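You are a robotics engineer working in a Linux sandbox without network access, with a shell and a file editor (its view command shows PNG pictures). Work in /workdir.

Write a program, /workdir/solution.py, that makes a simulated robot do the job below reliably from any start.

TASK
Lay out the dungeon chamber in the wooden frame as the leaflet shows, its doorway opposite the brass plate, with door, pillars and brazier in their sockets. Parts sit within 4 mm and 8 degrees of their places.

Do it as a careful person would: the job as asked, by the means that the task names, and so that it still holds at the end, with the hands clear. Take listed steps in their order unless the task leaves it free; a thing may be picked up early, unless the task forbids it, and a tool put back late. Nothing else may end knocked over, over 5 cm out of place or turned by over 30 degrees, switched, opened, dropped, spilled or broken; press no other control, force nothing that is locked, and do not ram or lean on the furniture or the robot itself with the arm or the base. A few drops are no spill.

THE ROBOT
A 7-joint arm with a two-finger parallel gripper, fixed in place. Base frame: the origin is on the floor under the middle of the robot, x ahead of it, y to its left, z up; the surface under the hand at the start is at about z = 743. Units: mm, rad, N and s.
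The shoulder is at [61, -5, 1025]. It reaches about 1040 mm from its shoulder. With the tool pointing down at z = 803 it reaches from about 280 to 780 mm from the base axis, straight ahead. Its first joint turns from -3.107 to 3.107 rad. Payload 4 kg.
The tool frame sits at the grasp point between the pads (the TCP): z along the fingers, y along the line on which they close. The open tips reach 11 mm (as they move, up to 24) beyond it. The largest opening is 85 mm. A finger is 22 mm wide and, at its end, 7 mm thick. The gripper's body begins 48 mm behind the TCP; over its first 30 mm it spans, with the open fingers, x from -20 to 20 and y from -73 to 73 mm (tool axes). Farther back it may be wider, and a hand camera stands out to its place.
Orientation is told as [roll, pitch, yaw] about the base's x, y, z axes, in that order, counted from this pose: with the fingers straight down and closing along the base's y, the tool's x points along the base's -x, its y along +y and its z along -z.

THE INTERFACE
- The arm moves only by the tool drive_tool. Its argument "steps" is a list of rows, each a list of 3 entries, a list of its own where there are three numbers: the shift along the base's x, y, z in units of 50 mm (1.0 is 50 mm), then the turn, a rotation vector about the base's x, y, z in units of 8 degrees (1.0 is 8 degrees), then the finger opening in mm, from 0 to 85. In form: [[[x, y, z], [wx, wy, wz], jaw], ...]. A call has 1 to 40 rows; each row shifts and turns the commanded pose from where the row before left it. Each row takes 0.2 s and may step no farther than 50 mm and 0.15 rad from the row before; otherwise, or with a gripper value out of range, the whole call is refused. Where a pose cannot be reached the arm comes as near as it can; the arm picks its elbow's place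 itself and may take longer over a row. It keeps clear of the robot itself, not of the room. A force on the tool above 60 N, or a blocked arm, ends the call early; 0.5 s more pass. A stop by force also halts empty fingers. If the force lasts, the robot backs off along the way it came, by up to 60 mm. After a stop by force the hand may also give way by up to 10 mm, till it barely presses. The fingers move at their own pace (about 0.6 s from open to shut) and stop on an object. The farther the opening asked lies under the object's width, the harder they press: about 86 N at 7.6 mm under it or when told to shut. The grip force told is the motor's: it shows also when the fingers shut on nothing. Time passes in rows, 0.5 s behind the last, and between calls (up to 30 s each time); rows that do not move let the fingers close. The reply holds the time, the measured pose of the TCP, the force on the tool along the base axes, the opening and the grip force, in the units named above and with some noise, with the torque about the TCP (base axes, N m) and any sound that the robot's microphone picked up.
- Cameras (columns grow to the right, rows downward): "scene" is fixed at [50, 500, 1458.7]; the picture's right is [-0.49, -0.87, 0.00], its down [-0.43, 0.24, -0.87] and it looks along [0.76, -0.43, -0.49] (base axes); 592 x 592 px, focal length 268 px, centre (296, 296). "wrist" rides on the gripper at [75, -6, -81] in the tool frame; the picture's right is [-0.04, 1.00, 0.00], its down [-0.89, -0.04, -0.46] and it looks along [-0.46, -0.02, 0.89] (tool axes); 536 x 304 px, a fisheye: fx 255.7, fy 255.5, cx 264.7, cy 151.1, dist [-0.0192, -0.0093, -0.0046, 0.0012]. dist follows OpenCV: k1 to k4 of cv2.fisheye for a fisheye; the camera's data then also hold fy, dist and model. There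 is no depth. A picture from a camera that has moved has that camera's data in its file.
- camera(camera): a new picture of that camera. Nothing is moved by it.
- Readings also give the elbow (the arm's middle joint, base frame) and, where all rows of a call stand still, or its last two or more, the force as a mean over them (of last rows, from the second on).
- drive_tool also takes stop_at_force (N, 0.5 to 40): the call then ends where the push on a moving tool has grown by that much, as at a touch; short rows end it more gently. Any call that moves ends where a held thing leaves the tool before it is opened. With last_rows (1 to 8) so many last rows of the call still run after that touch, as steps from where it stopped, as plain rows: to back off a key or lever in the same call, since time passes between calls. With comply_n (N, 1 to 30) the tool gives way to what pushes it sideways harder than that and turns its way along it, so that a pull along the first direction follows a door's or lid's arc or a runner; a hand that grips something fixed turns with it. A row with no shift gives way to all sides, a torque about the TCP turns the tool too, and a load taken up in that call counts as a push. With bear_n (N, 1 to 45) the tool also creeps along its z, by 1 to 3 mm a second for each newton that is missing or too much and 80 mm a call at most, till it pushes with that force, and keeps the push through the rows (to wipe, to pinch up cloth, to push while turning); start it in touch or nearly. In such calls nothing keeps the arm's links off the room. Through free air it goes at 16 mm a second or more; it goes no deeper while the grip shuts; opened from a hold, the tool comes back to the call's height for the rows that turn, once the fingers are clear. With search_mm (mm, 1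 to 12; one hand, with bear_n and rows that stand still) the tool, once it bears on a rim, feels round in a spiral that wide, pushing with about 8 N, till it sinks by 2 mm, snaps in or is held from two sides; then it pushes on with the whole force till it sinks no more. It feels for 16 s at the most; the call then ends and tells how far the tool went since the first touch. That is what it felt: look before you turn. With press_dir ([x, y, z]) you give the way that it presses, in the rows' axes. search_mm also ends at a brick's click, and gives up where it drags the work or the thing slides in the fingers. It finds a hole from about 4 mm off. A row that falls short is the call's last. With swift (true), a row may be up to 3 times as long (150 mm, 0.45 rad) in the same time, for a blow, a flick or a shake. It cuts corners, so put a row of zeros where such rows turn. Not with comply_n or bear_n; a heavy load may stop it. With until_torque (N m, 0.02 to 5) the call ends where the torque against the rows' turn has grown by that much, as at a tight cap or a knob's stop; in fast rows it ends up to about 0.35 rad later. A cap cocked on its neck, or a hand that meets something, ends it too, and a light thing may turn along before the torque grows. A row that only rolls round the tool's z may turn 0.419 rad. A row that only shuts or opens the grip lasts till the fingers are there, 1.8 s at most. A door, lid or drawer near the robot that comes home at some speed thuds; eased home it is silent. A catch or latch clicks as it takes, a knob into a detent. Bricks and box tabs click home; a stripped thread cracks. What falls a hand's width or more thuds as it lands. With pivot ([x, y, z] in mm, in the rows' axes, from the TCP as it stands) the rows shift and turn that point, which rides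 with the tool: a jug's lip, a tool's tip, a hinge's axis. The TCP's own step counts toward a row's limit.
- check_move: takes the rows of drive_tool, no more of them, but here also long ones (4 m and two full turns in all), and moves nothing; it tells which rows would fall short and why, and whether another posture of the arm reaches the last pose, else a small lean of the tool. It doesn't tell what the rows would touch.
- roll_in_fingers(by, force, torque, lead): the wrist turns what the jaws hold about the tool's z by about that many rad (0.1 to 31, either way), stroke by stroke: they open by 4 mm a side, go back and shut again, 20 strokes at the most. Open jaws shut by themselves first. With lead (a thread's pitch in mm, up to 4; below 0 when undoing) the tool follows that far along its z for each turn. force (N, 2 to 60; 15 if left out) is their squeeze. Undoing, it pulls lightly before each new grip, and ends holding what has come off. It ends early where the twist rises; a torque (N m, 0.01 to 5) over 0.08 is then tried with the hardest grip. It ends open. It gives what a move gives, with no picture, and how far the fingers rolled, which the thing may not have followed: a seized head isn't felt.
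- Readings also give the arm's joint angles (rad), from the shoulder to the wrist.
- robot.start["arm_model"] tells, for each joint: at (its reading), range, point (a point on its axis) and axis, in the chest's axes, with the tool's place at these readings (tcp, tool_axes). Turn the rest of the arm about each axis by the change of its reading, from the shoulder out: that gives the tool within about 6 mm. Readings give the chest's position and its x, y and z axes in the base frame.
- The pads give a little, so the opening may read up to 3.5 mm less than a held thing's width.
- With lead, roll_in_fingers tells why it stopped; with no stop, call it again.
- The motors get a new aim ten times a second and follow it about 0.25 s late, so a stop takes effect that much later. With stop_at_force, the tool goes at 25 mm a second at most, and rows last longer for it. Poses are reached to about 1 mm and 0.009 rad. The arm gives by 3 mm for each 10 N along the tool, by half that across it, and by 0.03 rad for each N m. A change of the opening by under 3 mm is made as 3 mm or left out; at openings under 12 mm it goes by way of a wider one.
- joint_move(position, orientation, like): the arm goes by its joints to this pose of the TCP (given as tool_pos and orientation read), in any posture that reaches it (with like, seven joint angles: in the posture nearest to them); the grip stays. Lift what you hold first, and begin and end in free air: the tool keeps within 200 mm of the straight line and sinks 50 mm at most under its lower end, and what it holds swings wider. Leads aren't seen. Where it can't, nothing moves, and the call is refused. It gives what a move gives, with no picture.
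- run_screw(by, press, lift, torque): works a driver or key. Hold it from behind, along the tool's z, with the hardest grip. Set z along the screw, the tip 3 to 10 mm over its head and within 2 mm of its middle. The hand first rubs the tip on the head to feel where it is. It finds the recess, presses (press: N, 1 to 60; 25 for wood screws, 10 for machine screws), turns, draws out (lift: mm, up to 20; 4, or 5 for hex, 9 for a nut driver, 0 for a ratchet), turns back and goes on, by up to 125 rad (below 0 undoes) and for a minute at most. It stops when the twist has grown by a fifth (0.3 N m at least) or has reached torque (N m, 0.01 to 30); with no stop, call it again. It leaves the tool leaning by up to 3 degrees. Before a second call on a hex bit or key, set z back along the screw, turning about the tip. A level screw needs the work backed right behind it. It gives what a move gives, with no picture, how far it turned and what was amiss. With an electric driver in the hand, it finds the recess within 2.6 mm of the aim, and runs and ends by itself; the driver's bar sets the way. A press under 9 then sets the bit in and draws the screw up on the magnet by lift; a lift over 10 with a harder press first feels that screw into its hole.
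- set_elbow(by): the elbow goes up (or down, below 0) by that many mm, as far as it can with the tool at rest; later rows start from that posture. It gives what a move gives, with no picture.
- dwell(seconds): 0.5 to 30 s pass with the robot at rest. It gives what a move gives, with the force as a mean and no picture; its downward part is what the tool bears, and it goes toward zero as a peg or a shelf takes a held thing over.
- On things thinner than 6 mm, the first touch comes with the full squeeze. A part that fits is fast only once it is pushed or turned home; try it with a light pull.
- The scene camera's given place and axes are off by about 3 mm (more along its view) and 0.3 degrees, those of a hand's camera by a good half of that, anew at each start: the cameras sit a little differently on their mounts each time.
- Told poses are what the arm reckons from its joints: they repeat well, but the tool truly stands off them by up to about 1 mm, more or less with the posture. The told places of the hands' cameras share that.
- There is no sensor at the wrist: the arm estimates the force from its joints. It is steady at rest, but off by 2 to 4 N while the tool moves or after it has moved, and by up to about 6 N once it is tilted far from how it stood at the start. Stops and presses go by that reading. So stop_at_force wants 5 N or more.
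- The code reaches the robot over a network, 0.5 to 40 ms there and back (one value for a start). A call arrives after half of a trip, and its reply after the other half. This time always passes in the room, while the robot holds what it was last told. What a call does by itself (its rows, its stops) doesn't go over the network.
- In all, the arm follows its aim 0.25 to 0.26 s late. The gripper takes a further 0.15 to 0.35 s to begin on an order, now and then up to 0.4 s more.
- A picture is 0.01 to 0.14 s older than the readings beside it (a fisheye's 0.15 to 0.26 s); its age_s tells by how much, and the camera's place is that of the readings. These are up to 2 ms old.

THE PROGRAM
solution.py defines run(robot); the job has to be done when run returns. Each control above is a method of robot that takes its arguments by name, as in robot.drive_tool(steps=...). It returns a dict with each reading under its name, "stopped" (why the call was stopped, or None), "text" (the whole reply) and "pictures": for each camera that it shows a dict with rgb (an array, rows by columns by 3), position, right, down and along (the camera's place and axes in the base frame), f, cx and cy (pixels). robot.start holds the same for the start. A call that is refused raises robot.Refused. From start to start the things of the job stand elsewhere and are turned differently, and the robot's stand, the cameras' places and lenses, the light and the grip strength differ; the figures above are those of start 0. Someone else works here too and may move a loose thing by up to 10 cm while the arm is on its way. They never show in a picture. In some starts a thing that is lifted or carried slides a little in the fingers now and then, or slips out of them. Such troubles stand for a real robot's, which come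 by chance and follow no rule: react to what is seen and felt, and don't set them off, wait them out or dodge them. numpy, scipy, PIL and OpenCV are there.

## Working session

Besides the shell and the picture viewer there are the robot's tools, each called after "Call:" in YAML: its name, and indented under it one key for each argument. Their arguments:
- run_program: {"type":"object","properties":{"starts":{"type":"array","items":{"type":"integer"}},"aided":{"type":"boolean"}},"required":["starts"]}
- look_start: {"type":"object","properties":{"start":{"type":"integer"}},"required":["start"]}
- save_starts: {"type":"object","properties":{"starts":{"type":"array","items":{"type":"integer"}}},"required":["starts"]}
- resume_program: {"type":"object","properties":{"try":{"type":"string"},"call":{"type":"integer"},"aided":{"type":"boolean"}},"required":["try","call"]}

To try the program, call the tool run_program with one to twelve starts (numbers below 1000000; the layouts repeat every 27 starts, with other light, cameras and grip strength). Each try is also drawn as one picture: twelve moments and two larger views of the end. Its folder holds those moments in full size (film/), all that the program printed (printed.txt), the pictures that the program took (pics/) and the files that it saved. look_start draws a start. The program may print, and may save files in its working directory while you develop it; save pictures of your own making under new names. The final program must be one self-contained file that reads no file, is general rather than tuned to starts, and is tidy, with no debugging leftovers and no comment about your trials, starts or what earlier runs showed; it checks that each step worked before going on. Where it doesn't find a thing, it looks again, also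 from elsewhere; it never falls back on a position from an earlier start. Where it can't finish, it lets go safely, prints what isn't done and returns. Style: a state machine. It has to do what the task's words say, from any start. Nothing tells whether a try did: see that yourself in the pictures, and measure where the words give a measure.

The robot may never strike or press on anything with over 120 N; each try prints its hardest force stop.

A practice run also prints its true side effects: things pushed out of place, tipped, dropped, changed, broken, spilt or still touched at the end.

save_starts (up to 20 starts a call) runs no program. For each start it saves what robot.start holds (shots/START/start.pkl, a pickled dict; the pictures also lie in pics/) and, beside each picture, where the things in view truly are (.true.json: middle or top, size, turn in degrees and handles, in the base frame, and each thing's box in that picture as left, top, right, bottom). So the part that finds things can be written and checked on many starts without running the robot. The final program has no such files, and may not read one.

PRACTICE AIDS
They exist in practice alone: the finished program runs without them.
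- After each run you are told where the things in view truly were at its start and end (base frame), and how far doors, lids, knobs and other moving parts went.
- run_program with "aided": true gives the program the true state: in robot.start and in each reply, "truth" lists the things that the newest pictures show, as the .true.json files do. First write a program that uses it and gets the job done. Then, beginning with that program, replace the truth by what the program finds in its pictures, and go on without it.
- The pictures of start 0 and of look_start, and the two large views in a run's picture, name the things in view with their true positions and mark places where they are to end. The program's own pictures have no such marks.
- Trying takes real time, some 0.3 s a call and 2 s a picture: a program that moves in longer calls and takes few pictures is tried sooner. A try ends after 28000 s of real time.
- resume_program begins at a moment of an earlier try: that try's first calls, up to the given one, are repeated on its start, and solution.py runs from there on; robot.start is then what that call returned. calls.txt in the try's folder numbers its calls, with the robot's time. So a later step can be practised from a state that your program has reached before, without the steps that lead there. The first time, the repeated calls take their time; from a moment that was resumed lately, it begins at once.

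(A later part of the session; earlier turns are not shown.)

```bash
cd /workdir && ls && cat mk.sh && cat src/h_job.py
```

```text
ba.pkl
ba.py
bak
calib0.py
col.pkl
colstat.py
det.py
dev.py
devtail.py
dims.json
dims.py
e1.py
ed.py
extra.py
fing.py
fr.py
jq.py
leaf.py
leaf2.py
mk.sh
mkres.py
mont.py
mot.py
ms.sh
pics
replay.py
runs
shots
solution.py
sp.py
src
start0
stats.py
t1.py
t10.py
t11.py
t12.py
t13.py
t14.py
t15.py
t2.py
t3.py
t4.py
t5.py
t6.py
t7.py
t8.py
t9.py
t_ins.py
tab.py
tomo.py
tr.sh
ts.sh
util.py
#!/bin/sh
cd /workdir; if [ "$1" = final ]; then cat src/*.py > solution.py; else cat src/*.py devtail.py $1 > solution.py; fi; python3 -c "import ast;ast.parse(open('solution.py').read())"


# ---------------------------------------------------------------- the job

SURVEY = [(560, -280, 0.1), (560, 60, 0.1), (560, 400, 0.1),
          (670, 450, 0.42), (690, 200, 0.42), (690, -80, 0.42), (670, -330, 0.42)]
TRAVEL_HEIGHT, HEADROOM, AIM_HEIGHT = 92.0, 18.0, 18.0
TOUCH, PUSH = 6.0, 10.0
SQUEEZE = 7.0
SUNK, CATCH = 2.3, 1.3
MOST_MISSES = 6
MOST_TRIES = {"survey": 3, "search": 20, "search_table": 6, "search_frame": 6, "approach": 30, "carry": 30, "aim": 60,
              "inspect": 4}


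def next_try(misses):
    """How far beside the aim a part is most likely to drop in, given the offsets at which it did not."""
    offsets = lattice((-4, -4), (4, 4), 0.5, 0)
    odds = np.exp(-(norm(offsets) / 2) ** 2)
    for miss in misses:
        odds[np.abs(offsets - miss)[:, :2].max(1) < CATCH] *= 0.05
    return offsets[((np.abs(offsets[:, None] - offsets).max(2) < CATCH) @ odds).argmax()]


class Job:
    """A state machine: each state is a method that does one thing, checks it, and returns the next state."""

    def __init__(self, robot):
        self.robot = robot
        self.arm = Arm(robot)
        self.scene = Scene(self.arm)
        self.tries, self.misses, self.blocked_spots, self.failed_holds = Counter(), [], [], []
        self.views, self.close_views, self.rough_frame = [], [], None
        self.name = self.grasp = self.seat = self.stopover = self.last_seen = self.previous = None

    def run(self):
        state = self.straighten
        while state:
            self.tries[self.name, state] += 1
            if self.tries[self.name, state] > MOST_TRIES.get(state.__name__, np.inf):
                state = self.give_up
            try:
                state, self.previous = state(), state
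            except self.robot.Refused as refusal:
                print("A move was refused:", refusal)
                state = None if state == self.give_up else self.give_up

    # Helpers of the states.

    @property
    def part(self):
        return self.scene.things[self.name]

    @property
    def frame(self):
        return self.scene.things["frame"]

    def raised(self, pose):
        """The pose, lifted so that the hand and its load pass over everything on the table."""
        level = self.scene.table + TRAVEL_HEIGHT * self.scene.scale
        if self.last_seen:
            level = max(level, highest(self.last_seen) + HEADROOM)
        return pose.shifted(UP * max(0, level - lowest(hand(pose, self.arm.jaw) + self.scene.load(pose))))

    def rise(self):
        goal = self.raised(self.arm.pose)
        return norm(goal.p - self.arm.pose.p) < 3 or self.arm.move(goal, pace=20)

    def travel(self, goal):
        if not self.rise():
            return False
        way = self.arm.line(self.arm.eased(self.raised(goal)))
        return self.arm.follow([self.raised(self.arm.eased(pose)) for pose in way])

    def look_from(self, poses):
        views = []
        for pose in poses:
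            self.travel(pose)
            if self.scene.held and not self.holds():
                break
            views.append(self.scene.look())
        return views

    def look_round(self, point, distance, twist=0.0):
        twists = np.copysign(1, self.arm.joints[6]) * (twist + np.array([2.1, 0, -2.1]))
        headings = self.arm.bearing(Pose(CAMERA_OUTWARD, point)) + twists
        return self.look_from([self.scene.viewpoint(point, heading, distance) for heading in headings])

    def look_everywhere(self, shift):
        self.arm.set_jaw(85)
        poses = []
        for x, y, lean in SURVEY:
            R = hand_axes(np.arctan2(y, x), lean)
            poses.append(Pose(R, [x, y + shift, self.scene.table + 330] - R @ self.scene.camera.p))
        return self.look_from(poses)

    def sees_frame(self, views, reach):
        """Tracks the frame. A faint match will do only where repeated searches have found no better one."""
        searches = self.tries[self.name, self.search_frame] + self.tries[self.name, self.inspect]
        return self.scene.track_frame(views, reach, SEEN if searches < 2 else GLIMPSED)

    def holds(self):
        return self.arm.width > self.arm.jaw + 2

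    def destination(self):
        return self.stopover or self.scene.seats(self.name)[self.seat]

    def above(self, height, aside=(0, 0, 0)):
        """The hand's pose that holds the part so high over its destination, and so far beside it in the frame's axes."""
        return (self.destination() @ self.scene.held.pose.inverse()).shifted(height * UP + self.frame.pose.R @ aside)

    def way_in(self):
        return np.zeros(3) if self.stopover else np.array(STEPS[self.name].way_in)

    def offset(self):
        """Where the held part stands from its destination, in the frame's axes."""
        return (self.arm.pose(self.scene.held.pose.p) - self.destination().p) @ self.frame.pose.R

    def height(self):
        return self.offset()[2]

    def planner(self, part):
        """A planner that knows some free spots in easy reach, where the part can be put down for a moment."""
        others = self.scene.others(self.name)
        spots = lattice((440, -280), (700, 400), 20, self.scene.table)
        room = np.min([thing.distance(spots + 5 * UP) for thing in others], 0) - part.radius
        merit = np.minimum(room, 55) - 0.03 * norm(spots - part.pose.p) - 0.2 * (norm(spots[:, :2]) - 640).clip(0)
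        chosen = []
        for spot in spots[np.argsort(-merit)]:
            if len(chosen) < 4 and all(norm(spot - other) > 100 for other in chosen + self.blocked_spots):
                chosen.append(spot)
        return Planner(self.arm, self.scene.table, others, self.scene.seats(self.name), chosen, self.failed_holds)

    def parking(self):
        part = self.scene.held.at(self.destination())
        return self.planner(part).parking(part, self.grasp) or self.stopover

    # States that get to know the table.

    def straighten(self):
        """Brings the arm into the posture that all plans count on, in free air near the base."""
        for x, height in ((480, 260), (420, 330), (360, 420)):
            if self.arm.is_twisted():
                self.travel(Pose(hand_axes(0, 0.1), [x, 0, self.scene.table + height]))
                self.arm.untwist()
        return self.plan if self.name else self.survey

    def survey(self):
        self.views = self.look_everywhere(30 * (self.tries[None, self.survey] - 1))
        return self.find_frame

    def find_frame(self):
        rough = spot_frame(self.views, self.scene.table + FRAME_BOARD, (0.95, 1.03))
        if rough is None:
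            return self.survey
        self.close_views = self.look_round(rough.pose.p, 240)
        score, self.rough_frame, _ = measure_frame(rough, self.close_views + views_of(rough.middle, self.views, 3), 18)
        return self.feel_mat if score >= SEEN else self.survey

    def feel_mat(self):
        frame = self.rough_frame
        touching = Pose(hand_axes(wrap(2 * frame.pose.yaw + np.pi) / 2), frame.pose.p + tip_reach(0) * UP)
        self.travel(touching)
        self.close_views.append(self.scene.look())
        self.arm.set_jaw(0)
        self.arm.move(touching.shifted(-35 * UP), pace=3, stop_at_force=TOUCH)
        if not self.arm.stopped:
            return self.survey
        frame.pose.p[2] = self.arm.pose.p[2] - tip_reach(0)
        self.arm.move(self.arm.pose.shifted(10 * UP))
        self.close_views.append(self.scene.look())
        score, frame, mount = measure_frame(frame, self.close_views + views_of(frame.middle, self.views, 3), 0)
        frame = with_plate_in_front(frame, self.close_views, []) if score >= SEEN else None
        if frame is None:
            return self.survey
        self.scene.adopt_frame(frame, mount, self.close_views, self.views)
        return self.find_parts

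    def find_parts(self):
        views = self.look_from([Pose(hand_axes(0, 0.75), [700, 0, self.scene.table + 330])])
        views.append(View(self.robot.start["pictures"]["scene"]))
        if leaflet := find_leaflet(views, self.frame, self.scene.table):
            self.scene.things["leaflet"] = leaflet
        views = self.views + self.close_views[:3]
        for name in sorted(STEPS, key=lambda name: STEPS[name].kind == "pillar"):
            self.scene.find(name, views, TABLE_AREA, GLIMPSED)
        self.scene.tell_tiles_apart(views)
        return self.next_step

    # States that look for what is not where it was.

    def search(self):
        self.rise()
        self.arm.jaw = 85.0
        point = np.r_[self.last_seen.middle[:2], self.scene.table]
        self.views = self.look_round(point, 230, 0.3 * (self.tries[self.name, self.search] % 3 - 1))
        enough = GLIMPSED if self.previous == self.search_table else SEEN
        found = self.scene.find(self.name, self.views, square(point, 150), enough, fallen=True)
        self.scene.track_neighbours(self.name, self.views, point)
        return self.plan if found else self.search_table

    def search_table(self):
        views = self.views + self.look_everywhere(30 * (self.tries[self.name, self.search_table] - 2))
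        if not self.scene.find(self.name, views, TABLE_AREA, GLIMPSED, fallen=True):
            return self.search_table
        self.last_seen = self.part
        return self.search

    def search_frame(self):
        views = self.look_round(self.frame.pose.p, 300 + 20 * self.tries[self.name, self.search_frame])
        if self.scene.held and not self.holds():
            return self.lost
        if not self.sees_frame(views, 135):
            return self.search_frame
        return self.carry if self.scene.held else self.search

    def lost(self):
        part, = self.scene.load(self.arm.pose)
        self.last_seen, self.scene.held = part.at(part.pose.shifted((self.scene.table - lowest([part])) * UP)), None
        self.rise()
        return self.search

    # States that fetch a part.

    def next_step(self):
        self.name = next((name for name in STEPS if name not in self.scene.seated), None)
        self.views, self.failed_holds = [], []
        if self.name is None:
            return self.inspect
        return self.plan if self.name in self.scene.things else self.search_table

    def plan(self):
        if self.scene.accept(self.name):
            return self.next_step
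        if self.arm.is_twisted() and self.previous != self.straighten:
            return self.straighten
        planner = self.planner(self.part)
        self.stopover, self.last_seen, self.misses = None, self.part, []
        if choice := planner.direct(self.part):
            self.grasp, self.seat = choice
        elif choice := planner.stopover(self.part):
            self.grasp, self.stopover = choice
        else:
            self.failed_holds = []
            return self.search
        return self.approach

    def approach(self):
        planned = self.part
        goal = planned.pose @ self.grasp.hold
        self.rise()
        self.arm.jaw = self.grasp.opening
        if not self.travel(goal.shifted(-40 * goal.R[:, 2])):
            return self.blocked
        if not self.scene.find(self.name, [self.scene.look()], square(planned.middle, 125), GLIMPSED):
            return self.search
        return self.take if apart(planned, self.part.pose) < 5 else self.plan

    def take(self):
        planned = self.part
        goal = planned.pose @ self.grasp.hold
        if not self.arm.follow([goal.shifted(-40 * goal.R[:, 2]), goal], stop_at_force=TOUCH):
            return self.blocked
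        if not (self.scene.track(self.name, [self.scene.look()], SLIDES) and apart(planned, self.part.pose) < 4):
            self.arm.back_off()
            return self.search
        off = (self.arm.pose.inverse() @ self.part.pose)(self.grasp.hold.p)
        self.arm.set_jaw(self.grasp.width - SQUEEZE)
        if not self.holds() or self.arm.width > self.grasp.width + 3:
            self.failed_holds.append(goal)
            return self.let_go
        self.scene.held = self.scene.things.pop(self.name).at(self.grasp.hold.inverse().shifted(off * [1, 0, 1]))
        return self.carry

    def blocked(self):
        """The hand did not get to the part: it looks again, and will come another way."""
        self.failed_holds.append(self.part.pose @ self.grasp.hold)
        self.arm.back_off()
        return self.search

    def carry(self):
        arrived = self.travel(self.above(0))
        if not self.holds():
            return self.lost
        if not arrived:
            return self.put_aside if self.previous == self.carry else self.carry
        return self.aim

    # States that put it in place.

    def aim(self):
        views = [self.scene.look()]
        if not self.stopover:
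            expected = self.destination()
            if not self.sees_frame(views, 15):
                return self.search_frame
            if STEPS[self.name].host != "frame":
                self.scene.track(STEPS[self.name].host, views, SITS)
            if norm(self.destination().p - expected.p) > 5:
                return self.carry
        if self.height() < AIM_HEIGHT + 8:
            return self.lower
        self.arm.follow([self.above(height, self.way_in()) for height in (self.height(), AIM_HEIGHT)], stop_at_force=TOUCH)
        if not self.holds():
            return self.lost
        return self.put_aside if self.arm.stopped else self.aim

    def lower(self):
        aside = self.way_in() + next_try(self.misses)
        if self.arm.move(self.above(max(self.height() - 7, 8), aside), stop_at_force=TOUCH):
            self.arm.move(self.above(-12, aside), pace=2, stop_at_force=TOUCH)
        if not self.holds():
            return self.lost
        if not self.arm.stopped or self.height() > 12:
            return self.put_aside
        return self.let_go if self.stopover else self.press

    def press(self):
        touch = self.offset() - self.way_in()
        self.arm.bear(PUSH)
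        sunk = self.height() < SUNK
        self.arm.move(self.arm.pose.shifted((0 if sunk else 14) * UP), pace=6)
        if not self.holds():
            return self.lost
        if sunk:
            return self.close_up if self.way_in().any() else self.let_go
        self.misses.append(touch)
        return self.lower if len(self.misses) < MOST_MISSES else self.put_aside

    def close_up(self):
        self.arm.follow([self.arm.pose.shifted(2 * UP), self.above(2)], pace=2, stop_at_force=TOUCH)
        self.arm.move(self.arm.pose.shifted(-12 * UP), pace=2, stop_at_force=PUSH)
        return self.let_go if self.holds() else self.lost

    def put_aside(self):
        """The part does not go down as expected: it is set on the table, to be seen and taken anew."""
        self.rise()
        if not self.holds():
            return self.lost
        if self.stopover:
            self.blocked_spots.append(self.stopover.p)
        self.stopover, self.misses = self.parking(), []
        return self.carry

    def let_go(self):
        if self.scene.held:
            there = self.destination().shifted(self.frame.pose.R @ (self.offset() * [1, 1, 0]))
            self.scene.things[self.name], self.scene.held = self.scene.held.at(there), None
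        self.last_seen = self.part
        self.arm.set_jaw(self.grasp.opening)
        self.arm.back_off()
        return self.check

    def check(self):
        views = [self.scene.look()]
        if not (self.stopover or self.sees_frame(views, 15)):
            return self.search_frame
        if not self.scene.track(self.name, views, SLIDES if self.stopover else TUMBLES):
            return self.search
        if self.stopover:
            return self.plan
        return self.next_step if self.scene.accept(self.name) else self.search

    # Last states.

    def inspect(self):
        self.rise()
        self.arm.jaw = 85.0
        views = self.look_round(self.frame.pose.p, 250)
        if not self.sees_frame(views, 135):
            return self.inspect
        for name in STEPS:
            self.scene.seated.remove(name)
            if not (self.scene.track(name, views, TUMBLES) and self.scene.accept(name)):
                self.name = name
                self.last_seen = self.part
                return self.search
        return self.finish

    def finish(self):
        self.travel(self.arm.pose.shifted(80 * UP))
        print("The chamber is laid out.")

    def give_up(self):
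        missing = [name for name in STEPS if name not in self.scene.seated]
        print("Not done:", ", ".join(missing) or "the last check of the chamber")
        if self.scene.held and self.holds():
            self.stopover = self.parking()
            self.travel(self.above(0))
            self.arm.move(self.above(-12), stop_at_force=TOUCH)
            self.let_go()
        self.travel(self.arm.pose.shifted(80 * UP))


def run(robot):
    Job(robot).run()
```

```bash
cd /workdir && cat src/g_scene.py && cat devtail.py
```

```text
# ---------------------------------------------------------------- the leaflet's steps

# seat: the part's place in its host's axes. Tiles go close to the rim, which leaves room for the next ones.
# way_in: how far beside its seat the part is lowered.
Step = namedtuple("Step", "kind host seat way_in")
STEPS = {
    "red banner tile": Step("red", "frame", (-75.8, 25.8, 0), (2.5, -2.5, 0)),
    "blue banner tile": Step("blue", "frame", (75.8, 25.8, 0), (-2.5, -2.5, 0)),
    "doorway tile": Step("doorway", "frame", (0, 50.8, 0), (0, -2.5, 0)),
    "dais tile": Step("dais", "frame", (0, 1.1, 0), (0, -2.5, 0)),
    "well tile": Step("well", "frame", (-50.8, -49.9, 0), (2.5, 0, 0)),
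    "stair tile": Step("stair", "frame", (49.9, -49.9, 0), (0, 0, 0)),
    "door": Step("door", "doorway tile", (0, 14, SOCKET_FLOOR), (0, 0, 0)),
    "left pillar": Step("pillar", "red banner tile", (12.5, -12.5, SOCKET_FLOOR), (0, 0, 0)),
    "right pillar": Step("pillar", "blue banner tile", (-12.5, -12.5, SOCKET_FLOOR), (0, 0, 0)),
    "brazier": Step("brazier", "dais tile", (0, 0, DAIS_SOCKET_FLOOR), (0, 0, 0))}


# ---------------------------------------------------------------- what is known of the table

TABLE_GUESS = 743.0
TABLE_AREA = np.array([330, -520]), np.array([900, 640])

# Levels of agreement.
GLIMPSED, SEEN, WELL_SEEN = 0.32, 0.45, 0.6

# How freely a thing may shift and turn in a fit.
SLIDES = [10, 10, 0.5, 0.003, 0.003, 0.3]
SITS = [1.5, 1.5, 0.2, 0.002, 0.002, 0.02]
TUMBLES = [6, 6, 2, 0.15, 0.15, 0.2]
IN_FINGERS = [2, 0.3, 0.6, 0.01, 0.08, 0.008]
ROLLS_IN_FINGERS = [2, 0.3, 0.6, 0.01, 0.08, 0.06]


def corner_shift(thing, pose):
    return norm(thing.at(pose).to_room(thing.shape.corners) - thing.to_room(thing.shape.corners)).max()


def likest(thing, pose):
    """Of the poses that look the same as the given one, that nearest to the thing's own."""
    return min((pose @ Pose(R) for R in yaws(0, 2 * np.pi, SYMMETRY[thing.kind])), key=lambda p: corner_shift(thing, p))


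def apart(thing, pose):
    """How far (mm) the thing's corners would have to move for it to look as in that pose."""
    return corner_shift(thing, likest(thing, pose))


def refit_in_hand(part, view, tool):
    """The agreement and the fit of a held part, after trying each way in which it may have slid in the fingers."""
    freedom = IN_FINGERS
    slides = [(lambda pose, mm: pose.shifted(-mm * UP), (3, 6, 9, 12, 16)),
              (lambda pose, rad: pose.turned(rad * tool.R[:, 1], tool.p), (0.1, -0.1, 0.2, -0.2))]
    if part.kind not in ("brazier", "pillar"):
        slides.append((lambda pose, mm: pose.shifted(mm * tool.R[:, 0]), (4, -4)))
    if part.kind in ("brazier", "well"):
        freedom = ROLLS_IN_FINGERS
        slides.append((lambda pose, rad: pose.turned(rad * pose.R[:, 2], tool.p), (0.12, -0.12, 0.3, -0.3, 0.6, -0.6)))
    for _ in range(2):
        before = part
        for slide, amounts in slides:
            guesses = [part.at(slide(part.pose, amount)) for amount in (0,) + amounts]
            score, part = best_fit(guesses, [view], [], freedom, tool)
        if apart(before, part.pose) < 2:
            break
    return score, part


class Scene:
    """The things as they were last seen, by name. What is lost or in the hand has no entry."""

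    def __init__(self, arm):
        self.arm = arm
        self.camera = arm.pose.inverse() @ View(arm.robot.start["pictures"]["wrist"]).told
        self.mount, self.cast = Pose(), None
        self.table, self.scale = TABLE_GUESS, 1.0
        self.things, self.seated = {}, []
        self.held = None

    def model(self, name):
        kind = STEPS[name].kind
        return Thing(kind, SHAPES[kind], Pose(), self.scale)

    def others(self, *names):
        return [thing for name, thing in self.things.items() if name not in names]

    def load(self, pose):
        """What the hand holds, as it would stand with the hand at this pose."""
        return [self.held.at(pose @ self.held.pose)] if self.held else []

    def look(self):
        """Takes a picture, and sees in it how a held part sits in the fingers (but for the door, which shows edge-on)."""
        pose = self.arm.pose
        picture = self.arm.robot.camera(camera="wrist")["pictures"]["wrist"]
        view = View(picture, self.mount, hand(pose, self.arm.width)[:1])
        if self.cast is not None:
            view.cast = self.cast
        if self.held and self.held.kind != "door":
            score, part = refit_in_hand(self.load(pose)[0], view, pose)
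            if score >= GLIMPSED:
                self.held = part.at(pose.inverse() @ part.pose)
        view.block(self.load(pose))
        return view

    def viewpoint(self, point, heading, distance):
        """The hand's pose from which the camera sees the point clear of the fingers."""
        R = hand_axes(heading)
        return Pose(R, point - R @ self.camera([0, -0.12 * distance, distance]))

    def adopt_frame(self, frame, mount, close_views, other_views):
        """Takes the table's height, the kit's size, the camera's seat and its white balance from the frame."""
        self.things["frame"], self.mount, self.scale = frame, mount, frame.scale
        self.table = frame.pose.p[2] - FRAME_BOARD * frame.scale
        mat = frame.to_room(lattice((-60, -40), (60, 40), 20, 0))
        colours = [view.colours(view.project(mat))[in_sight(view, mat, [])] for view in close_views]
        grey = np.log(np.median(np.vstack(colours), 0) + 8)
        self.cast = grey - grey.mean()
        for view in close_views + other_views:
            view.seat(mount)
            view.cast = self.cast

    def seats(self, name):
        """The poses in which the part counts as in place."""
        step = STEPS[name]
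        host = self.things[step.host]
        return [Pose(turn_z(host.pose.yaw) @ R, host.to_room(step.seat)) for R in yaws(0, 2 * np.pi, SYMMETRY[step.kind])]

    def accept(self, name):
        """Counts the part as seated if it was last seen in its place; tells whether it was."""
        part, seat = self.things[name], self.seats(name)[0]
        level = part.at(Pose(turn_z(part.pose.yaw), np.r_[part.pose.p[:2], seat.p[2]]))
        if part.pose.tilt * part.radius > 3.5 or abs(part.pose.p[2] - seat.p[2]) > 2.6 or apart(level, seat) > 2.8:
            return False
        self.things[name] = level
        self.seated.append(name)
        return True

    def put(self, name, thing):
        """Notes a thing's new place, and that of whatever sits in it."""
        for guest in self.seated:
            if STEPS[guest].host == name:
                motion = thing.pose @ self.things[name].pose.inverse()
                self.put(guest, self.things[guest].at(motion @ self.things[guest].pose))
        self.things[name] = thing

    def track(self, name, views, freedom):
        """Refits a thing near where it was; tells whether the pictures show it there."""
        score, thing = best_fit([self.things[name]], views, self.others(name), freedom)
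        if score >= GLIMPSED:
            self.put(name, thing)
        return score >= GLIMPSED

    def track_frame(self, views, reach, enough):
        """Refits the frame together with all that sits in it, if need be searching so far round it."""
        frame, loose = self.things["frame"], self.others("frame", *self.seated)
        members = [self.things[name] for name in ["frame"] + self.seated]
        shape = Assembly([(m.shape, Pose(frame.pose.R.T @ m.pose.R, frame.to_own(m.pose.p))) for m in members])
        level = Pose(turn_z(frame.pose.yaw), np.r_[frame.pose.p[:2], self.table + FRAME_BOARD * self.scale])
        expected = Thing("chamber", shape, level, self.scale)
        score, chamber = best_fit([expected], views, loose, SLIDES)
        if score < WELL_SEEN:
            middles = lattice(*square(expected.middle, reach), 30, expected.middle[2])
            turns = yaws(level.yaw - 0.8, level.yaw + 0.8, 40)
            guesses = likeliest(Search(views, loose, 1.5).candidates(expected, middles, turns, 3), 4)
            score, chamber = best_fit([chamber] + guesses, views, loose, SLIDES)
        if score >= enough:
            self.put("frame", frame.at(chamber.pose))
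        return score >= enough

    def track_neighbours(self, name, views, point):
        """Brings the places of the other loose parts round a point up to date: they may have been pushed or knocked over."""
        for other in [other for other in STEPS if other in self.things and other not in self.seated + [name]]:
            middle = self.things[other].middle
            if norm(middle - point) < 160 and views_of(middle, views, 1) and not self.track(other, views, SLIDES):
                self.find(other, views, square(middle, 125), SEEN, fallen=True)

    def find(self, name, views, area, enough, fallen=False):
        """Searches an area for a loose part, first where it was last seen; tells whether it was found."""
        last = [self.things.pop(name)] if name in self.things else []
        others, freedom = self.others(), TUMBLES if fallen else SLIDES
        their_edges = {view: [EdgeMatch(view, thing, self.others(key), 3) for key, thing in self.things.items()]
                       for view in views if fallen}
        best = best_fit(last, views, others, freedom, None, their_edges)
        to_beat = best[0] + 0.02
        for guesses in self._guesses(self.model(name), views, area, fallen):
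            for guess in guesses:
                score, part = best_fit([guess], views, others, freedom, None, their_edges)
                if score > to_beat and self._rests(part, 3):
                    best, to_beat = (score, part), score
            if best[0] >= WELL_SEEN:
                break
        if best[0] >= enough:
            self.things[name] = best[1].at(likest(last[0], best[1].pose)) if last else best[1]
        return best[0] >= enough

    def tell_tiles_apart(self, views):
        """The tiles' slabs are all alike, so one can pass for another: shares out their places as suits them all best."""
        names = [name for name, step in STEPS.items() if step.host == "frame" and name not in self.seated]
        places = [self.things.pop(name) for name in names if name in self.things]
        scores, fits = np.zeros((len(names), len(places))), {}
        for (i, name), (j, place) in itertools.product(enumerate(names), enumerate(places)):
            guesses = [self.model(name).at(place.pose @ Pose(R)) for R in yaws(0, 2 * np.pi, 4)]
            scores[i, j], fits[i, j] = best_fit(guesses, views, self.others() + places[:j] + places[j + 1:], SLIDES)
        for i, j in zip(*linear_sum_assignment(scores, maximize=True)):
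            self.things[names[i]] = fits[i, j]

    def _rests(self, part, doubt):
        """Whether the part rests on something without being sunk in it."""
        return abs(min(lowest([part]) - self.table, clearance([part], self.others()))) < doubt

    def _guesses(self, part, views, area, fallen):
        """Batches of likely poses: on the table, lying in the frame, and propped up on something."""
        def scan(search, rests, floors, area):
            for rest in rests:
                middle = part.at(Pose(rest.R, rest.p * part.scale)).middle[2]
                symmetry = 1 if rest.tilt else SYMMETRY[part.kind]
                turns = yaws(0, 2 * np.pi / symmetry, 48 // symmetry, rest.R)
                middles = [m for z in floors for m in sorted(lattice(*area, 25, z + middle), key=search.busy)[-130:]]
                guesses = likeliest(search.candidates(part, middles, turns, 2.5), 30)
                for guess in itertools.islice((guess for guess in guesses if self._rests(guess, 6)), 6):
                    yield guess
                    if part.kind == "pillar" and rest.tilt > 1:  # its two ends look much alike
                        yield guess.at(guess.pose.turned(np.pi * guess.pose.R[:, 0], guess.middle))
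                    elif rest.tilt > 2:  # and so do those of a tile's underside
                        yield guess.at(guess.pose @ Pose(turn_z(np.pi)))

        rests = resting_poses(part.kind)
        yield scan(Search(views, self.others()), rests if fallen else rests[:1], [self.table], area)
        if fallen:
            search = Search(views, self.others("frame", *self.seated), 1.5)
            frame = self.things["frame"]
            corners = frame.to_room(frame.shape.corners)[:, :2]
            area = np.maximum(area[0], corners.min(0) - 20), np.minimum(area[1], corners.max(0) + 20)
            yield scan(search, rests, frame.pose.p[2] + np.array([0, PAVING, 25]), area)
            tips = [turn(0.3 * turn_z(k * np.pi / 2) @ X) for k in range(4)]
            propped = [Pose(tip @ rest.R, rest.p) for rest in rests[:2] for tip in tips]
            yield scan(search, propped, frame.pose.p[2] + np.array([4, 16, 28]), area)


# ======== DEV ONLY
import pickle, time as _time, traceback
np.set_printoptions(precision=1, suppress=True, linewidth=220)
_L = []
def _log(*a):
    _L.append(' '.join(str(x) for x in a))
class _Rec:
    def __init__(s, r):
        s.r = r; s.start = r.start; s.Refused = r.Refused; s.calls = []; s.truth = r.start.get('truth'); s.clock = 0
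    def __getattr__(s, n):
        def call(**k):
            x = getattr(s.r, n)(**k); s.calls.append((n, k, x)); s.clock = x.get('clock', s.clock)
            if n == 'camera': s.truth = x.get('truth')
            if x.get('stopped') and 'as much as was asked' not in str(x['stopped']) or 'out of reach' in x.get('text', ''): _log('   !! stop', len(s.calls), x['stopped'], 'OUT OF REACH' * ('out of reach' in x['text']))
            return x
        return call
_KIND = {'terrain': 'frame', 'arched': 'door', 'stone': 'pillar'}
def _kind(t): w = t['name'].split()[0]; return _KIND.get(w, w)
def _err(rec, th):
    T = [t for t in rec.truth or [] if _kind(t) == th.kind]
    if not T: return ''
    sh = th.shape; mid = th.to_room([0, 0, (sh.high[2] + (-FRAME_BOARD if th.kind == 'frame' else 0)) / 2])
    t = min(T, key=lambda t: norm(mid - t['centre'])); n = SYMMETRY.get(th.kind, 1)
    return 'err %s yaw %.1f tilt %.0f/%s' % (mid - t['centre'], np.degrees(wrap((th.pose.yaw - np.radians(t['yaw'])) * n) / n), np.degrees(th.pose.tilt), t['tilt'])
_agreement = agreement; _q = []
def agreement(*a, **k):
    q = _agreement(*a, **k); _q.append(q or 0); return q
def _wrap(cls, name, after):
    f = getattr(cls, name)
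    @functools.wraps(f)
    def g(self, *a, **k):
        ctx = after(self, *a, **k); next(ctx); r = f(self, *a, **k)
        try: ctx.send(r)
        except StopIteration: pass
        return r
    setattr(cls, name, g)
def _track(s, name, *a, **k):
    b = s.things.get(name); _q.clear(); r = yield; t = s.things.get(name)
    d = '' if b is None or t is None else 'd %s %s' % (s.arm.pose.R.T @ (t.pose.p - b.pose.p), np.degrees(s.arm.pose.R.T @ turn_vector(t.pose.R @ b.pose.R.T)))
    _log('     see', name, r, 'q%.2f' % max(_q + [0]), d, _err(s.arm.robot, t) if t else '')
def _follow(s, poses, *a, **k):
    r = yield
    if 'stop_at_force' in k or not r: _log('     move', k.get('stop_at_force', ''), r, 'stopped' * s.stopped, 'off', s.pose.p - poses[-1].p, 'F', s.force)
def _jaw(s, o):
    yield
    if abs(s.width - o) > .7: _log('     jaw %.1f -> %.1f' % (o, s.width), s.robot.calls[-1][2]['grip_force'])
_wrap(Scene, 'track', _track); _wrap(Scene, 'find', _track); _wrap(Arm, 'follow', _follow); _wrap(Arm, 'set_jaw', _jaw)
def _state(name):
    def f(s):
        _log('%s [%s] call %d t %.0f cpu %.0f' % (name.upper(), s.name, len(s.robot.calls), s.robot.clock, _time.process_time())); s.count[name] += 1
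        yield
        if name == 'plan' and s.grasp and s.name in s.scene.things:
            _log('     cost %.1f width %.1f' % (s.grasp.cost, s.grasp.width), 'hold', s.grasp.hold.p, 'stopover', s.stopover and s.stopover.p, 'q', s.arm.posture(s.part.pose @ s.grasp.hold), 'tilt %.0f' % np.degrees(s.part.pose.tilt))
        if name == 'find_parts':
            T = s.robot.start.get('truth'); L = s.scene.things.get('leaflet'); _log('     scale %.3f' % s.scene.scale, T and '%.3f' % (T[0]['size'][0] / 232.8 / s.scene.scale), 'mount', s.scene.mount.p, 1000 * turn_vector(s.scene.mount.R), 'leaflet', L and L.middle, L and '%.0f' % np.degrees(L.pose.yaw))
        if name in ('lower', 'press', 'close_up') and s.scene.held: _log('     offset', s.offset(), 'F', s.arm.force, 'misses', *s.misses[-1:])
        if name == 'press' and s.misses and s.height() > 5: s.count['miss'] += 1
    return f
_names = [n for n, f in vars(Job).items() if callable(f)]
for _n in _names[_names.index('straighten'):]: _wrap(Job, _n, _state(_n))
def run(robot):
    for c in ('scene', 'wrist'):
        if c not in robot.start['pictures']: robot.start['pictures'].update(robot.camera(camera=c)['pictures'])
    rec = _Rec(robot); job = Job(rec); job.count = Counter()
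    try: job.run()
    except Exception: _log(traceback.format_exc()); print(traceback.format_exc()[-600:])
    finally:
        print({k: v for k, v in job.count.items() if k in ('approach', 'search', 'search_table', 'search_frame', 'lost', 'put_aside', 'miss', 'blocked') or k in ('survey', 'inspect', 'straighten') and v > 1}, 'cpu %.0f' % _time.process_time()); open('trace.txt', 'w').write('\n'.join(_L) + '\n')
        if not getattr(type(robot), 'replay', False): pickle.dump((rec.start, rec.calls), open('rec.pkl', 'wb')); pickle.dump(_snaps, open('snaps.pkl', 'wb'))
    return job
_snaps = []
def _tf(s, *a, **k):
    g = _track(s, 'frame'); next(g); r = yield
    try: g.send(r)
    except StopIteration: pass
_wrap(Scene, 'track_frame', _tf)
def _look(s):
    b = s.held; _q.clear(); v = yield
    if b: _log('     held q%.2f/%.2f' % ((_q + [0])[0], max(_q + [0])), 'd', s.held.pose(b.pose.inverse().p), np.degrees(turn_vector(s.held.pose.R @ b.pose.R.T)), _err(s.arm.robot, s.load(s.arm.pose)[0]))
    _snaps.append(dict(call=len(s.arm.robot.calls), pose=(s.arm.pose.R, s.arm.pose.p), width=s.arm.width, mount=(s.mount.R, s.mount.p), cast=s.cast, table=s.table, scale=s.scale, seated=list(s.seated),
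                       things={n: (t.kind, t.pose.R.copy(), t.pose.p.copy(), t.scale) for n, t in s.things.items()}))
_wrap(Scene, 'look', _look)
```

```bash
cd /workdir && cat src/a_geometry.py src/b_shapes.py
```

```text
import contextlib
import functools
import itertools
from collections import Counter, namedtuple

import cv2
import numpy as np
from scipy import ndimage
from scipy.optimize import linear_sum_assignment
from scipy.spatial import ConvexHull
from scipy.spatial.transform import Rotation

UP = np.array([0.0, 0.0, 1.0])


# ---------------------------------------------------------------- geometry

def turn(vector):
    return Rotation.from_rotvec(vector).as_matrix()


def turn_z(angle):
    c, s = np.cos(angle), np.sin(angle)
    return np.array([[c, -s, 0.0], [s, c, 0.0], [0.0, 0.0, 1.0]])


def turn_y(angle):
    c, s = np.cos(angle), np.sin(angle)
    return np.array([[c, 0.0, s], [0.0, 1.0, 0.0], [-s, 0.0, c]])


def turn_vector(matrix):
    return Rotation.from_matrix(matrix).as_rotvec()


def norm(vector):
    return np.linalg.norm(vector, axis=-1)


def unit(vector):
    return vector / (norm(vector)[..., None] + 1e-12)


def wrap(angle):
    return (angle + np.pi) % (2 * np.pi) - np.pi


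def some_of(items, count):
    return np.resize(np.random.default_rng(0).permutation(items), count)


class Pose:
    """A rigid placement: the columns of R are its axes, p is its origin."""

    def __init__(self, R=np.eye(3), p=(0, 0, 0)):
        self.R, self.p = np.array(R, float), np.array(p, float)

    def __matmul__(self, other):
        return Pose(self.R @ other.R, self.R @ other.p + self.p)

    def __call__(self, points):
        return np.asarray(points) @ self.R.T + self.p

    def inverse(self):
        return Pose(self.R.T, -self.R.T @ self.p)

    def shifted(self, by):
        return Pose(self.R, self.p + by)

    def turned(self, vector, about):
        R = turn(vector)
        return Pose(R @ self.R, about + R @ (self.p - about))

    @property
    def yaw(self):
        return np.arctan2(self.R[1, 0], self.R[0, 0])

    @property
    def tilt(self):
        return np.arccos(np.clip(self.R[2, 2], -1, 1))


class Solid:
    """A convex piece of a thing, of one material."""

    def __init__(self, points, material=None):
        self.points = np.array(points, float)
        self.material = material
        hull = ConvexHull(self.points)
        self.planes = np.unique(hull.equations.round(5), axis=0)
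        self.triangles = self.points[hull.simplices]
        self.normals = hull.equations[:, :3]
        self.edges = []
        for i, neighbours in enumerate(hull.neighbors):
            for k, j in enumerate(neighbours):
                if i < j and self.normals[i] @ self.normals[j] < 0.9999:
                    a, b = np.delete(self.triangles[i], k, axis=0)
                    self.edges.append((a, b, self.normals[i], self.normals[j]))


def box(x0, x1, y0, y1, z0, z1, material=None):
    return Solid(list(itertools.product((x0, x1), (y0, y1), (z0, z1))), material)


def block(half_x, half_y, z0, z1, material):
    return box(-half_x, half_x, -half_y, half_y, z0, z1, material)


def lathe(profile, material, x=0.0, y=0.0):
    angles = np.arange(16) * np.pi / 8
    return Solid([(x + r * np.cos(a), y + r * np.sin(a), z) for r, z in profile for a in angles], material)


def socketed(outer, inner, z0, floor, z1, material, floor_material=None):
    """A slab with a rectangular recess; outer and inner are (x0, x1, y0, y1)."""
    x0, x1, y0, y1 = outer
    a0, a1, b0, b1 = inner
    return [box(x0, a0, y0, y1, z0, z1, material), box(a1, x1, y0, y1, z0, z1, material),
            box(a0, a1, y0, b0, z0, z1, material), box(a0, a1, b1, y1, z0, z1, material),
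            box(a0, a1, b0, b1, z0, floor, floor_material or material)]


class Body:
    """A union of convex solids."""

    def __init__(self, solids):
        self.solids = solids
        self.planes = np.vstack([s.planes for s in solids])
        self.firsts = np.cumsum([0] + [len(s.planes) for s in solids[:-1]])
        self.corners = np.vstack([s.points for s in solids])
        self.low, self.high = self.corners.min(0), self.corners.max(0)
        self.middle = (self.low + self.high) / 2
        self.radius = norm(self.corners - self.middle).max()

    def distances(self, points):
        """How far each point lies outside each solid (below 0: inside)."""
        return np.maximum.reduceat(points @ self.planes[:, :3].T + self.planes[:, 3], self.firsts, axis=1)

    def hides(self, points, eye, margin):
        """Whether the body, grown by the margin, lies between each point and the eye."""
        height = points @ self.planes[:, :3].T + self.planes[:, 3] - margin
        rate = (eye - points) @ self.planes[:, :3].T
        rate[np.abs(rate) < 1e-9] = 1e-9
        t = -height / rate
        enter = np.maximum.reduceat(np.where(rate < 0, t, 0.0), self.firsts, axis=1)
        leave = np.minimum.reduceat(np.where(rate > 0, t, 1.0), self.firsts, axis=1)
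        return (enter < leave).any(1)


class Shape(Body):
    """A body with what a camera can see of it: short pieces of edges, and spots of colour."""

    def __init__(self, solids, piece=5.0, joints=()):
        super().__init__(solids)
        rows = []
        edges = [e + (False,) for s in solids for e in s.edges]
        edges += [(np.array(a, float), np.array(b, float), UP, UP, True) for a, b in joints]
        for a, b, n1, n2, joint in edges:
            count = max(1, round(norm(b - a) / piece))
            if norm(b - a) > 2:
                rows += [np.r_[a + (b - a) * (i + 0.5) / count, (b - a) / count, n1, n2, joint] for i in range(count)]
        rows = np.array(rows)
        rows = rows[self._shows(rows) | (rows[:, 12] > 0)]
        self.points, self.spans, self.side_a, self.side_b = np.split(rows[:, :12], 4, axis=1)
        self.is_joint = rows[:, 12] > 0
        self.is_sharp = ((self.side_a * self.side_b).sum(1) < 0.75) | self.is_joint
        spots = [self._spots_on(solid, plane, 0.8 * piece) for solid in solids for plane in solid.planes]
        self.spots, self.spot_normals, self.spot_materials = (np.concatenate(part) for part in zip(*spots))
        self._aspects = {}

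    def _spots_on(self, solid, plane, pitch):
        normal = plane[:3]
        corners = solid.points[np.abs(solid.points @ normal + plane[3]) < 0.01]
        first = unit(np.cross(normal, UP if abs(normal[2]) < 0.99 else [0, 1, 0]))
        axes = np.array([first, np.cross(normal, first)])
        counts = (np.abs((corners - corners.mean(0)) @ axes.T).max(0) / pitch).astype(int)
        lattice = np.array(list(itertools.product(*(range(-n, n + 1) for n in counts))))
        points = corners.mean(0) + pitch * lattice @ axes
        room = np.sort(points @ solid.planes[:, :3].T + solid.planes[:, 3], 1)[:, -2]
        points = points[((room < -0.3 * pitch) | ~lattice.any(1)) & (self.distances(points + 0.2 * normal).min(1) > 0)]
        return points, np.tile(normal, (len(points), 1)), np.full(len(points), solid.material)

    def _shows(self, rows):
        """Edges that are neither buried nor a seam in a flat face of one material."""
        point, along, normal = rows[:, :3], unit(rows[:, 3:6]), rows[:, 6:9]
        materials = np.array([s.material for s in self.solids])
        around = []
        for angle in (np.arange(8) + 0.5) * np.pi / 4:
            d = self.distances(point + 0.2 * (np.cos(angle) * normal + np.sin(angle) * np.cross(along, normal)))
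            around.append(np.where(d.min(1) < 0, materials[d.argmin(1)], ""))
        around = np.array(around).T
        filled = (around != "").sum(1)
        mixed = np.array([len(set(row) - {""}) > 1 for row in around])
        rounded = (rows[:, 6:9] * rows[:, 9:12]).sum(1) >= 0.75
        return (filled < 8) & ((filled != 4) | mixed | rounded)

    def edges_seen(self, eye):
        """Indices of the edge pieces that show from the eye (in the shape's own frame)."""
        sight = eye - self.points
        a, b = (sight * self.side_a).sum(1) > 0, (sight * self.side_b).sum(1) > 0
        facing = np.flatnonzero(np.where(self.is_sharp, a | b, a ^ b))
        return facing[~self.hides(self.points[facing], eye, -0.05)]

    def spots_seen(self, eye):
        facing = np.flatnonzero((unit(eye - self.spots) * self.spot_normals).sum(1) > 0.3)
        return facing[~self.hides(self.spots[facing], eye, -0.05)]

    def aspect(self, eye):
        """A handful of the edge pieces and spots that show from about that direction."""
        key = tuple(np.rint(unit(eye - self.middle) * 5))
        if key not in self._aspects:
            eye = self.middle + unit(np.array(key)) * (250 + self.radius)
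            self._aspects[key] = some_of(self.edges_seen(eye), 64), some_of(self.spots_seen(eye), 32)
        return self._aspects[key]


class Assembly(Shape):
    """Several shapes, each at its pose, taken as one."""

    def __init__(self, members):
        def joined(field, moved=lambda pose, values: values):
            return np.concatenate([moved(pose, getattr(shape, field)) for shape, pose in members])
        Body.__init__(self, [Solid(pose(s.points), s.material) for shape, pose in members for s in shape.solids])
        self.points, self.spots = (joined(field, Pose.__call__) for field in ("points", "spots"))
        self.spans, self.side_a, self.side_b, self.spot_normals = (
            joined(field, lambda pose, values: values @ pose.R.T) for field in ("spans", "side_a", "side_b", "spot_normals"))
        self.is_joint, self.is_sharp, self.spot_materials = map(joined, ("is_joint", "is_sharp", "spot_materials"))
        self._aspects = {}


# ---------------------------------------------------------------- the kit
# Sizes are those of a kit with 25 mm flagstones; the kit at hand is measured against them.
# Each part has the axes that it has in the finished chamber: the brass plate lies toward -y.

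LONG, SHORT = 49.7, 24.7
BEVEL = 1.3
SLAB, PAVING, WALL_TOP = 8.0, 9.0, 45.0
FRAME_BOARD, RIM = 12.0, 7.2
SOCKET_FLOOR, DAIS_SOCKET_FLOOR = 4.0, 21.0


def paving(x0, x1, y0, y1):
    return box(x0, x1, y0, y1, BEVEL, PAVING, "paving")


def wall(x0, x1, y0, y1):
    return box(x0, x1, y0, y1, PAVING, WALL_TOP, "wall")


def paving_joints(half_x, half_y, wanted):
    lines = [((x, y + 2), (x, y + 23)) for x in range(25 - half_x, half_x, 25) for y in range(-half_y, half_y, 25)]
    lines += [((x + 2, y), (x + 23, y)) for y in range(25 - half_y, half_y, 25) for x in range(-half_x, half_x, 25)]
    return [(a + (PAVING,), b + (PAVING,)) for a, b in lines if wanted(*np.mean([a, b], 0))]


def banner_tile(m, colour):
    cell = (*sorted((-0.7 * m, SHORT * m)), -25.7, 0.7)
    socket = (12.5 * m - 9.4, 12.5 * m + 9.4, -21.9, -3.1)
    solids = socketed(cell, socket, BEVEL, SOCKET_FLOOR, SLAB, "paving")
    solids += [paving(-SHORT, SHORT, -LONG, -25.7), paving(-SHORT, SHORT, 0.7, LONG),
               paving(-SHORT * m, -0.7 * m, -25.7, 0.7),
               wall(-23.75 * m, -14.25 * m, -48.75, 48.75), wall(-14.25 * m, 23.75 * m, 39.25, 48.75),
               box(-6.1 * m, 16.1 * m, 38.1, 48.4, 18, WALL_TOP + 0.3, colour)]
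    return Shape(solids, joints=paving_joints(25, 50, lambda x, y: np.hypot(x - 12.5 * m, y + 12.5) > 13))


def doorway_tile():
    solids = socketed((-25.7, 25.7, -0.7, SHORT), (-22.4, 22.4, 6.1, 21.9), BEVEL, SOCKET_FLOOR, SLAB, "paving")
    solids.append(paving(-25.7, 25.7, -SHORT, -0.7))
    for m in (1, -1):
        solids += [paving(25.7 * m, LONG * m, -SHORT, SHORT), wall(24.4 * m, 48.75 * m, 14.25, 23.75)]
    return Shape(solids, joints=paving_joints(50, 25, lambda x, y: y < 0 or abs(x) > 25))


def dais_tile():
    solids = [paving(-LONG, LONG, -SHORT, SHORT), block(30, 20, PAVING, 11.8, "sand")]
    solids += socketed((-21.9, 21.9, -14.9, 14.9), (-9.5, 9.5, -9.5, 9.5), 11.8, DAIS_SOCKET_FLOOR, 25.9, "sand")
    return Shape(solids, joints=paving_joints(50, 25, lambda x, y: abs(x) > 25))


def well_tile():
    solids = [paving(-LONG, LONG, -SHORT, SHORT), wall(-48.75, -39.25, -23.75, 23.75),
              lathe([(17, PAVING), (17, 25.9)], "sand", 6), lathe([(12, PAVING), (12, 26.2)], "water", 6)]
    return Shape(solids, joints=paving_joints(50, 25, lambda x, y: True))


def stair_tile():
    solids = [paving(-LONG, LONG, -SHORT, SHORT), wall(39.25, 48.75, -23.75, 23.75)]
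    solids += [box(-16 + 11.05 * i, -4.95 + 11.05 * i, -16, 16, PAVING, 15.8 + 7 * i, "sand") for i in range(5)]
    return Shape(solids, joints=paving_joints(50, 25, lambda x, y: x < 0))


def arched_door():
    def arch(radius, half_thickness, material):
        outline = [(radius, 4.9), (-radius, 4.9)]
        outline += [(radius * np.cos(a), 36.2 + radius * np.sin(a)) for a in np.linspace(0, np.pi, 9)]
        return Solid([(x, m * half_thickness, z) for x, z in outline for m in (1, -1)], material)
    return Shape([block(22, 7.4, BEVEL, 4.9, "sand"), arch(22, 4.55, "sand"), arch(15.7, 4.85, "wood")])


def pillar():
    return Shape([block(9, 9, 1, 11, "sand"), lathe([(7.25, 11), (7.25, 47.8)], "sand"), block(8.9, 8.9, 47.8, 56, "sand")])


def brazier():
    return Shape([block(9, 9, BEVEL, 11.3, "iron"), lathe([(6.5, 11.3), (11.45, 22.9), (11.45, 31.1)], "brass"),
                  lathe([(9.75, 31.1), (4.5, 38.5), (0.4, 45)], "flame")])


def terrain_frame():
    """Its origin lies in the middle of the mat."""
    foot = 2 - FRAME_BOARD
    section = [(0.8, foot), (0.8, RIM - 1.8), (2.6, RIM), (16, RIM), (16.4, foot)]
    solids = [block(100.8, 75.8, foot, 0, "mat"), box(-38, 38, -89.6, -78.9, RIM - 1, RIM + 0.3, "brass")]
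    for m in (1, -1):
        solids += [Solid([(m * (100 + d), e * (75 + d), z) for d, z in section for e in (1, -1)], "wood"),
                   Solid([(e * (100 + d), m * (75 + d), z) for d, z in section for e in (1, -1)], "wood")]
    return Shape(solids, piece=10)


def leaflet():
    def sheet(x0, x1, y0, y1, front, material):
        return Solid(stand(box(x0, x1, y0, y1, -2, front).points), material)
    stand = Pose(turn([0.96, 0, 0]), [0, 0, 132])
    print_areas = [(-202, 103, 122, 140), (-192, -122, 36, 74), (18, 82, -134, -92), (110, 203, -156, -88)]
    return Shape([sheet(-210, 210, -160, 160, 1, "paper")] + [sheet(*a, 1.3, "ink") for a in print_areas], piece=20)


def tip_reach(opening):
    """How far the finger tips stand beyond the TCP."""
    return np.sqrt(57 ** 2 - (opening / 2 - 5) ** 2) - 32.5


@functools.lru_cache(maxsize=None)
def fingers(opening):
    face, tip = opening / 2, tip_reach(opening)
    links = [(face, tip - 39), (face + 8, tip - 35), (face + 29, tip - 41), (face + 34, tip - 48), (66, -75), (5, -85)]
    solids = []
    for m in (1, -1):
        solids += [box(-11, 11, m * face, m * (face + 7), tip - 38, tip, "iron"),
                   box(-8, 8, m * (face + 7), m * (face + 14), tip - 40, tip - 7, "iron"),
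                   Solid([(x, m * y, z) for y, z in links for x in (-18, 18)], "iron")]
    return Shape(solids)


HAND_BACK = Shape([box(-20, 20, -35, 35, -80, -48, "iron"), lathe([(42, -78), (48, -160), (48, -330)], "iron"),
                   box(45, 115, -45, 45, -135, -66, "iron")], piece=10)
LEAFLET_STAND = Shape([Solid([(x, y, z) for x in (-230, 230) for y, z in ((-93, 0), (93, 264), (93, 0))], "paper")], piece=20)
SHAPES = {"leaflet": leaflet(), "frame": terrain_frame(), "red": banner_tile(1, "red"), "blue": banner_tile(-1, "blue"),
          "doorway": doorway_tile(), "dais": dais_tile(), "well": well_tile(), "stair": stair_tile(),
          "door": arched_door(), "pillar": pillar(), "brazier": brazier()}
SYMMETRY = {"red": 1, "blue": 1, "doorway": 1, "dais": 2, "well": 1, "stair": 1, "door": 2, "pillar": 4, "brazier": 4}
```

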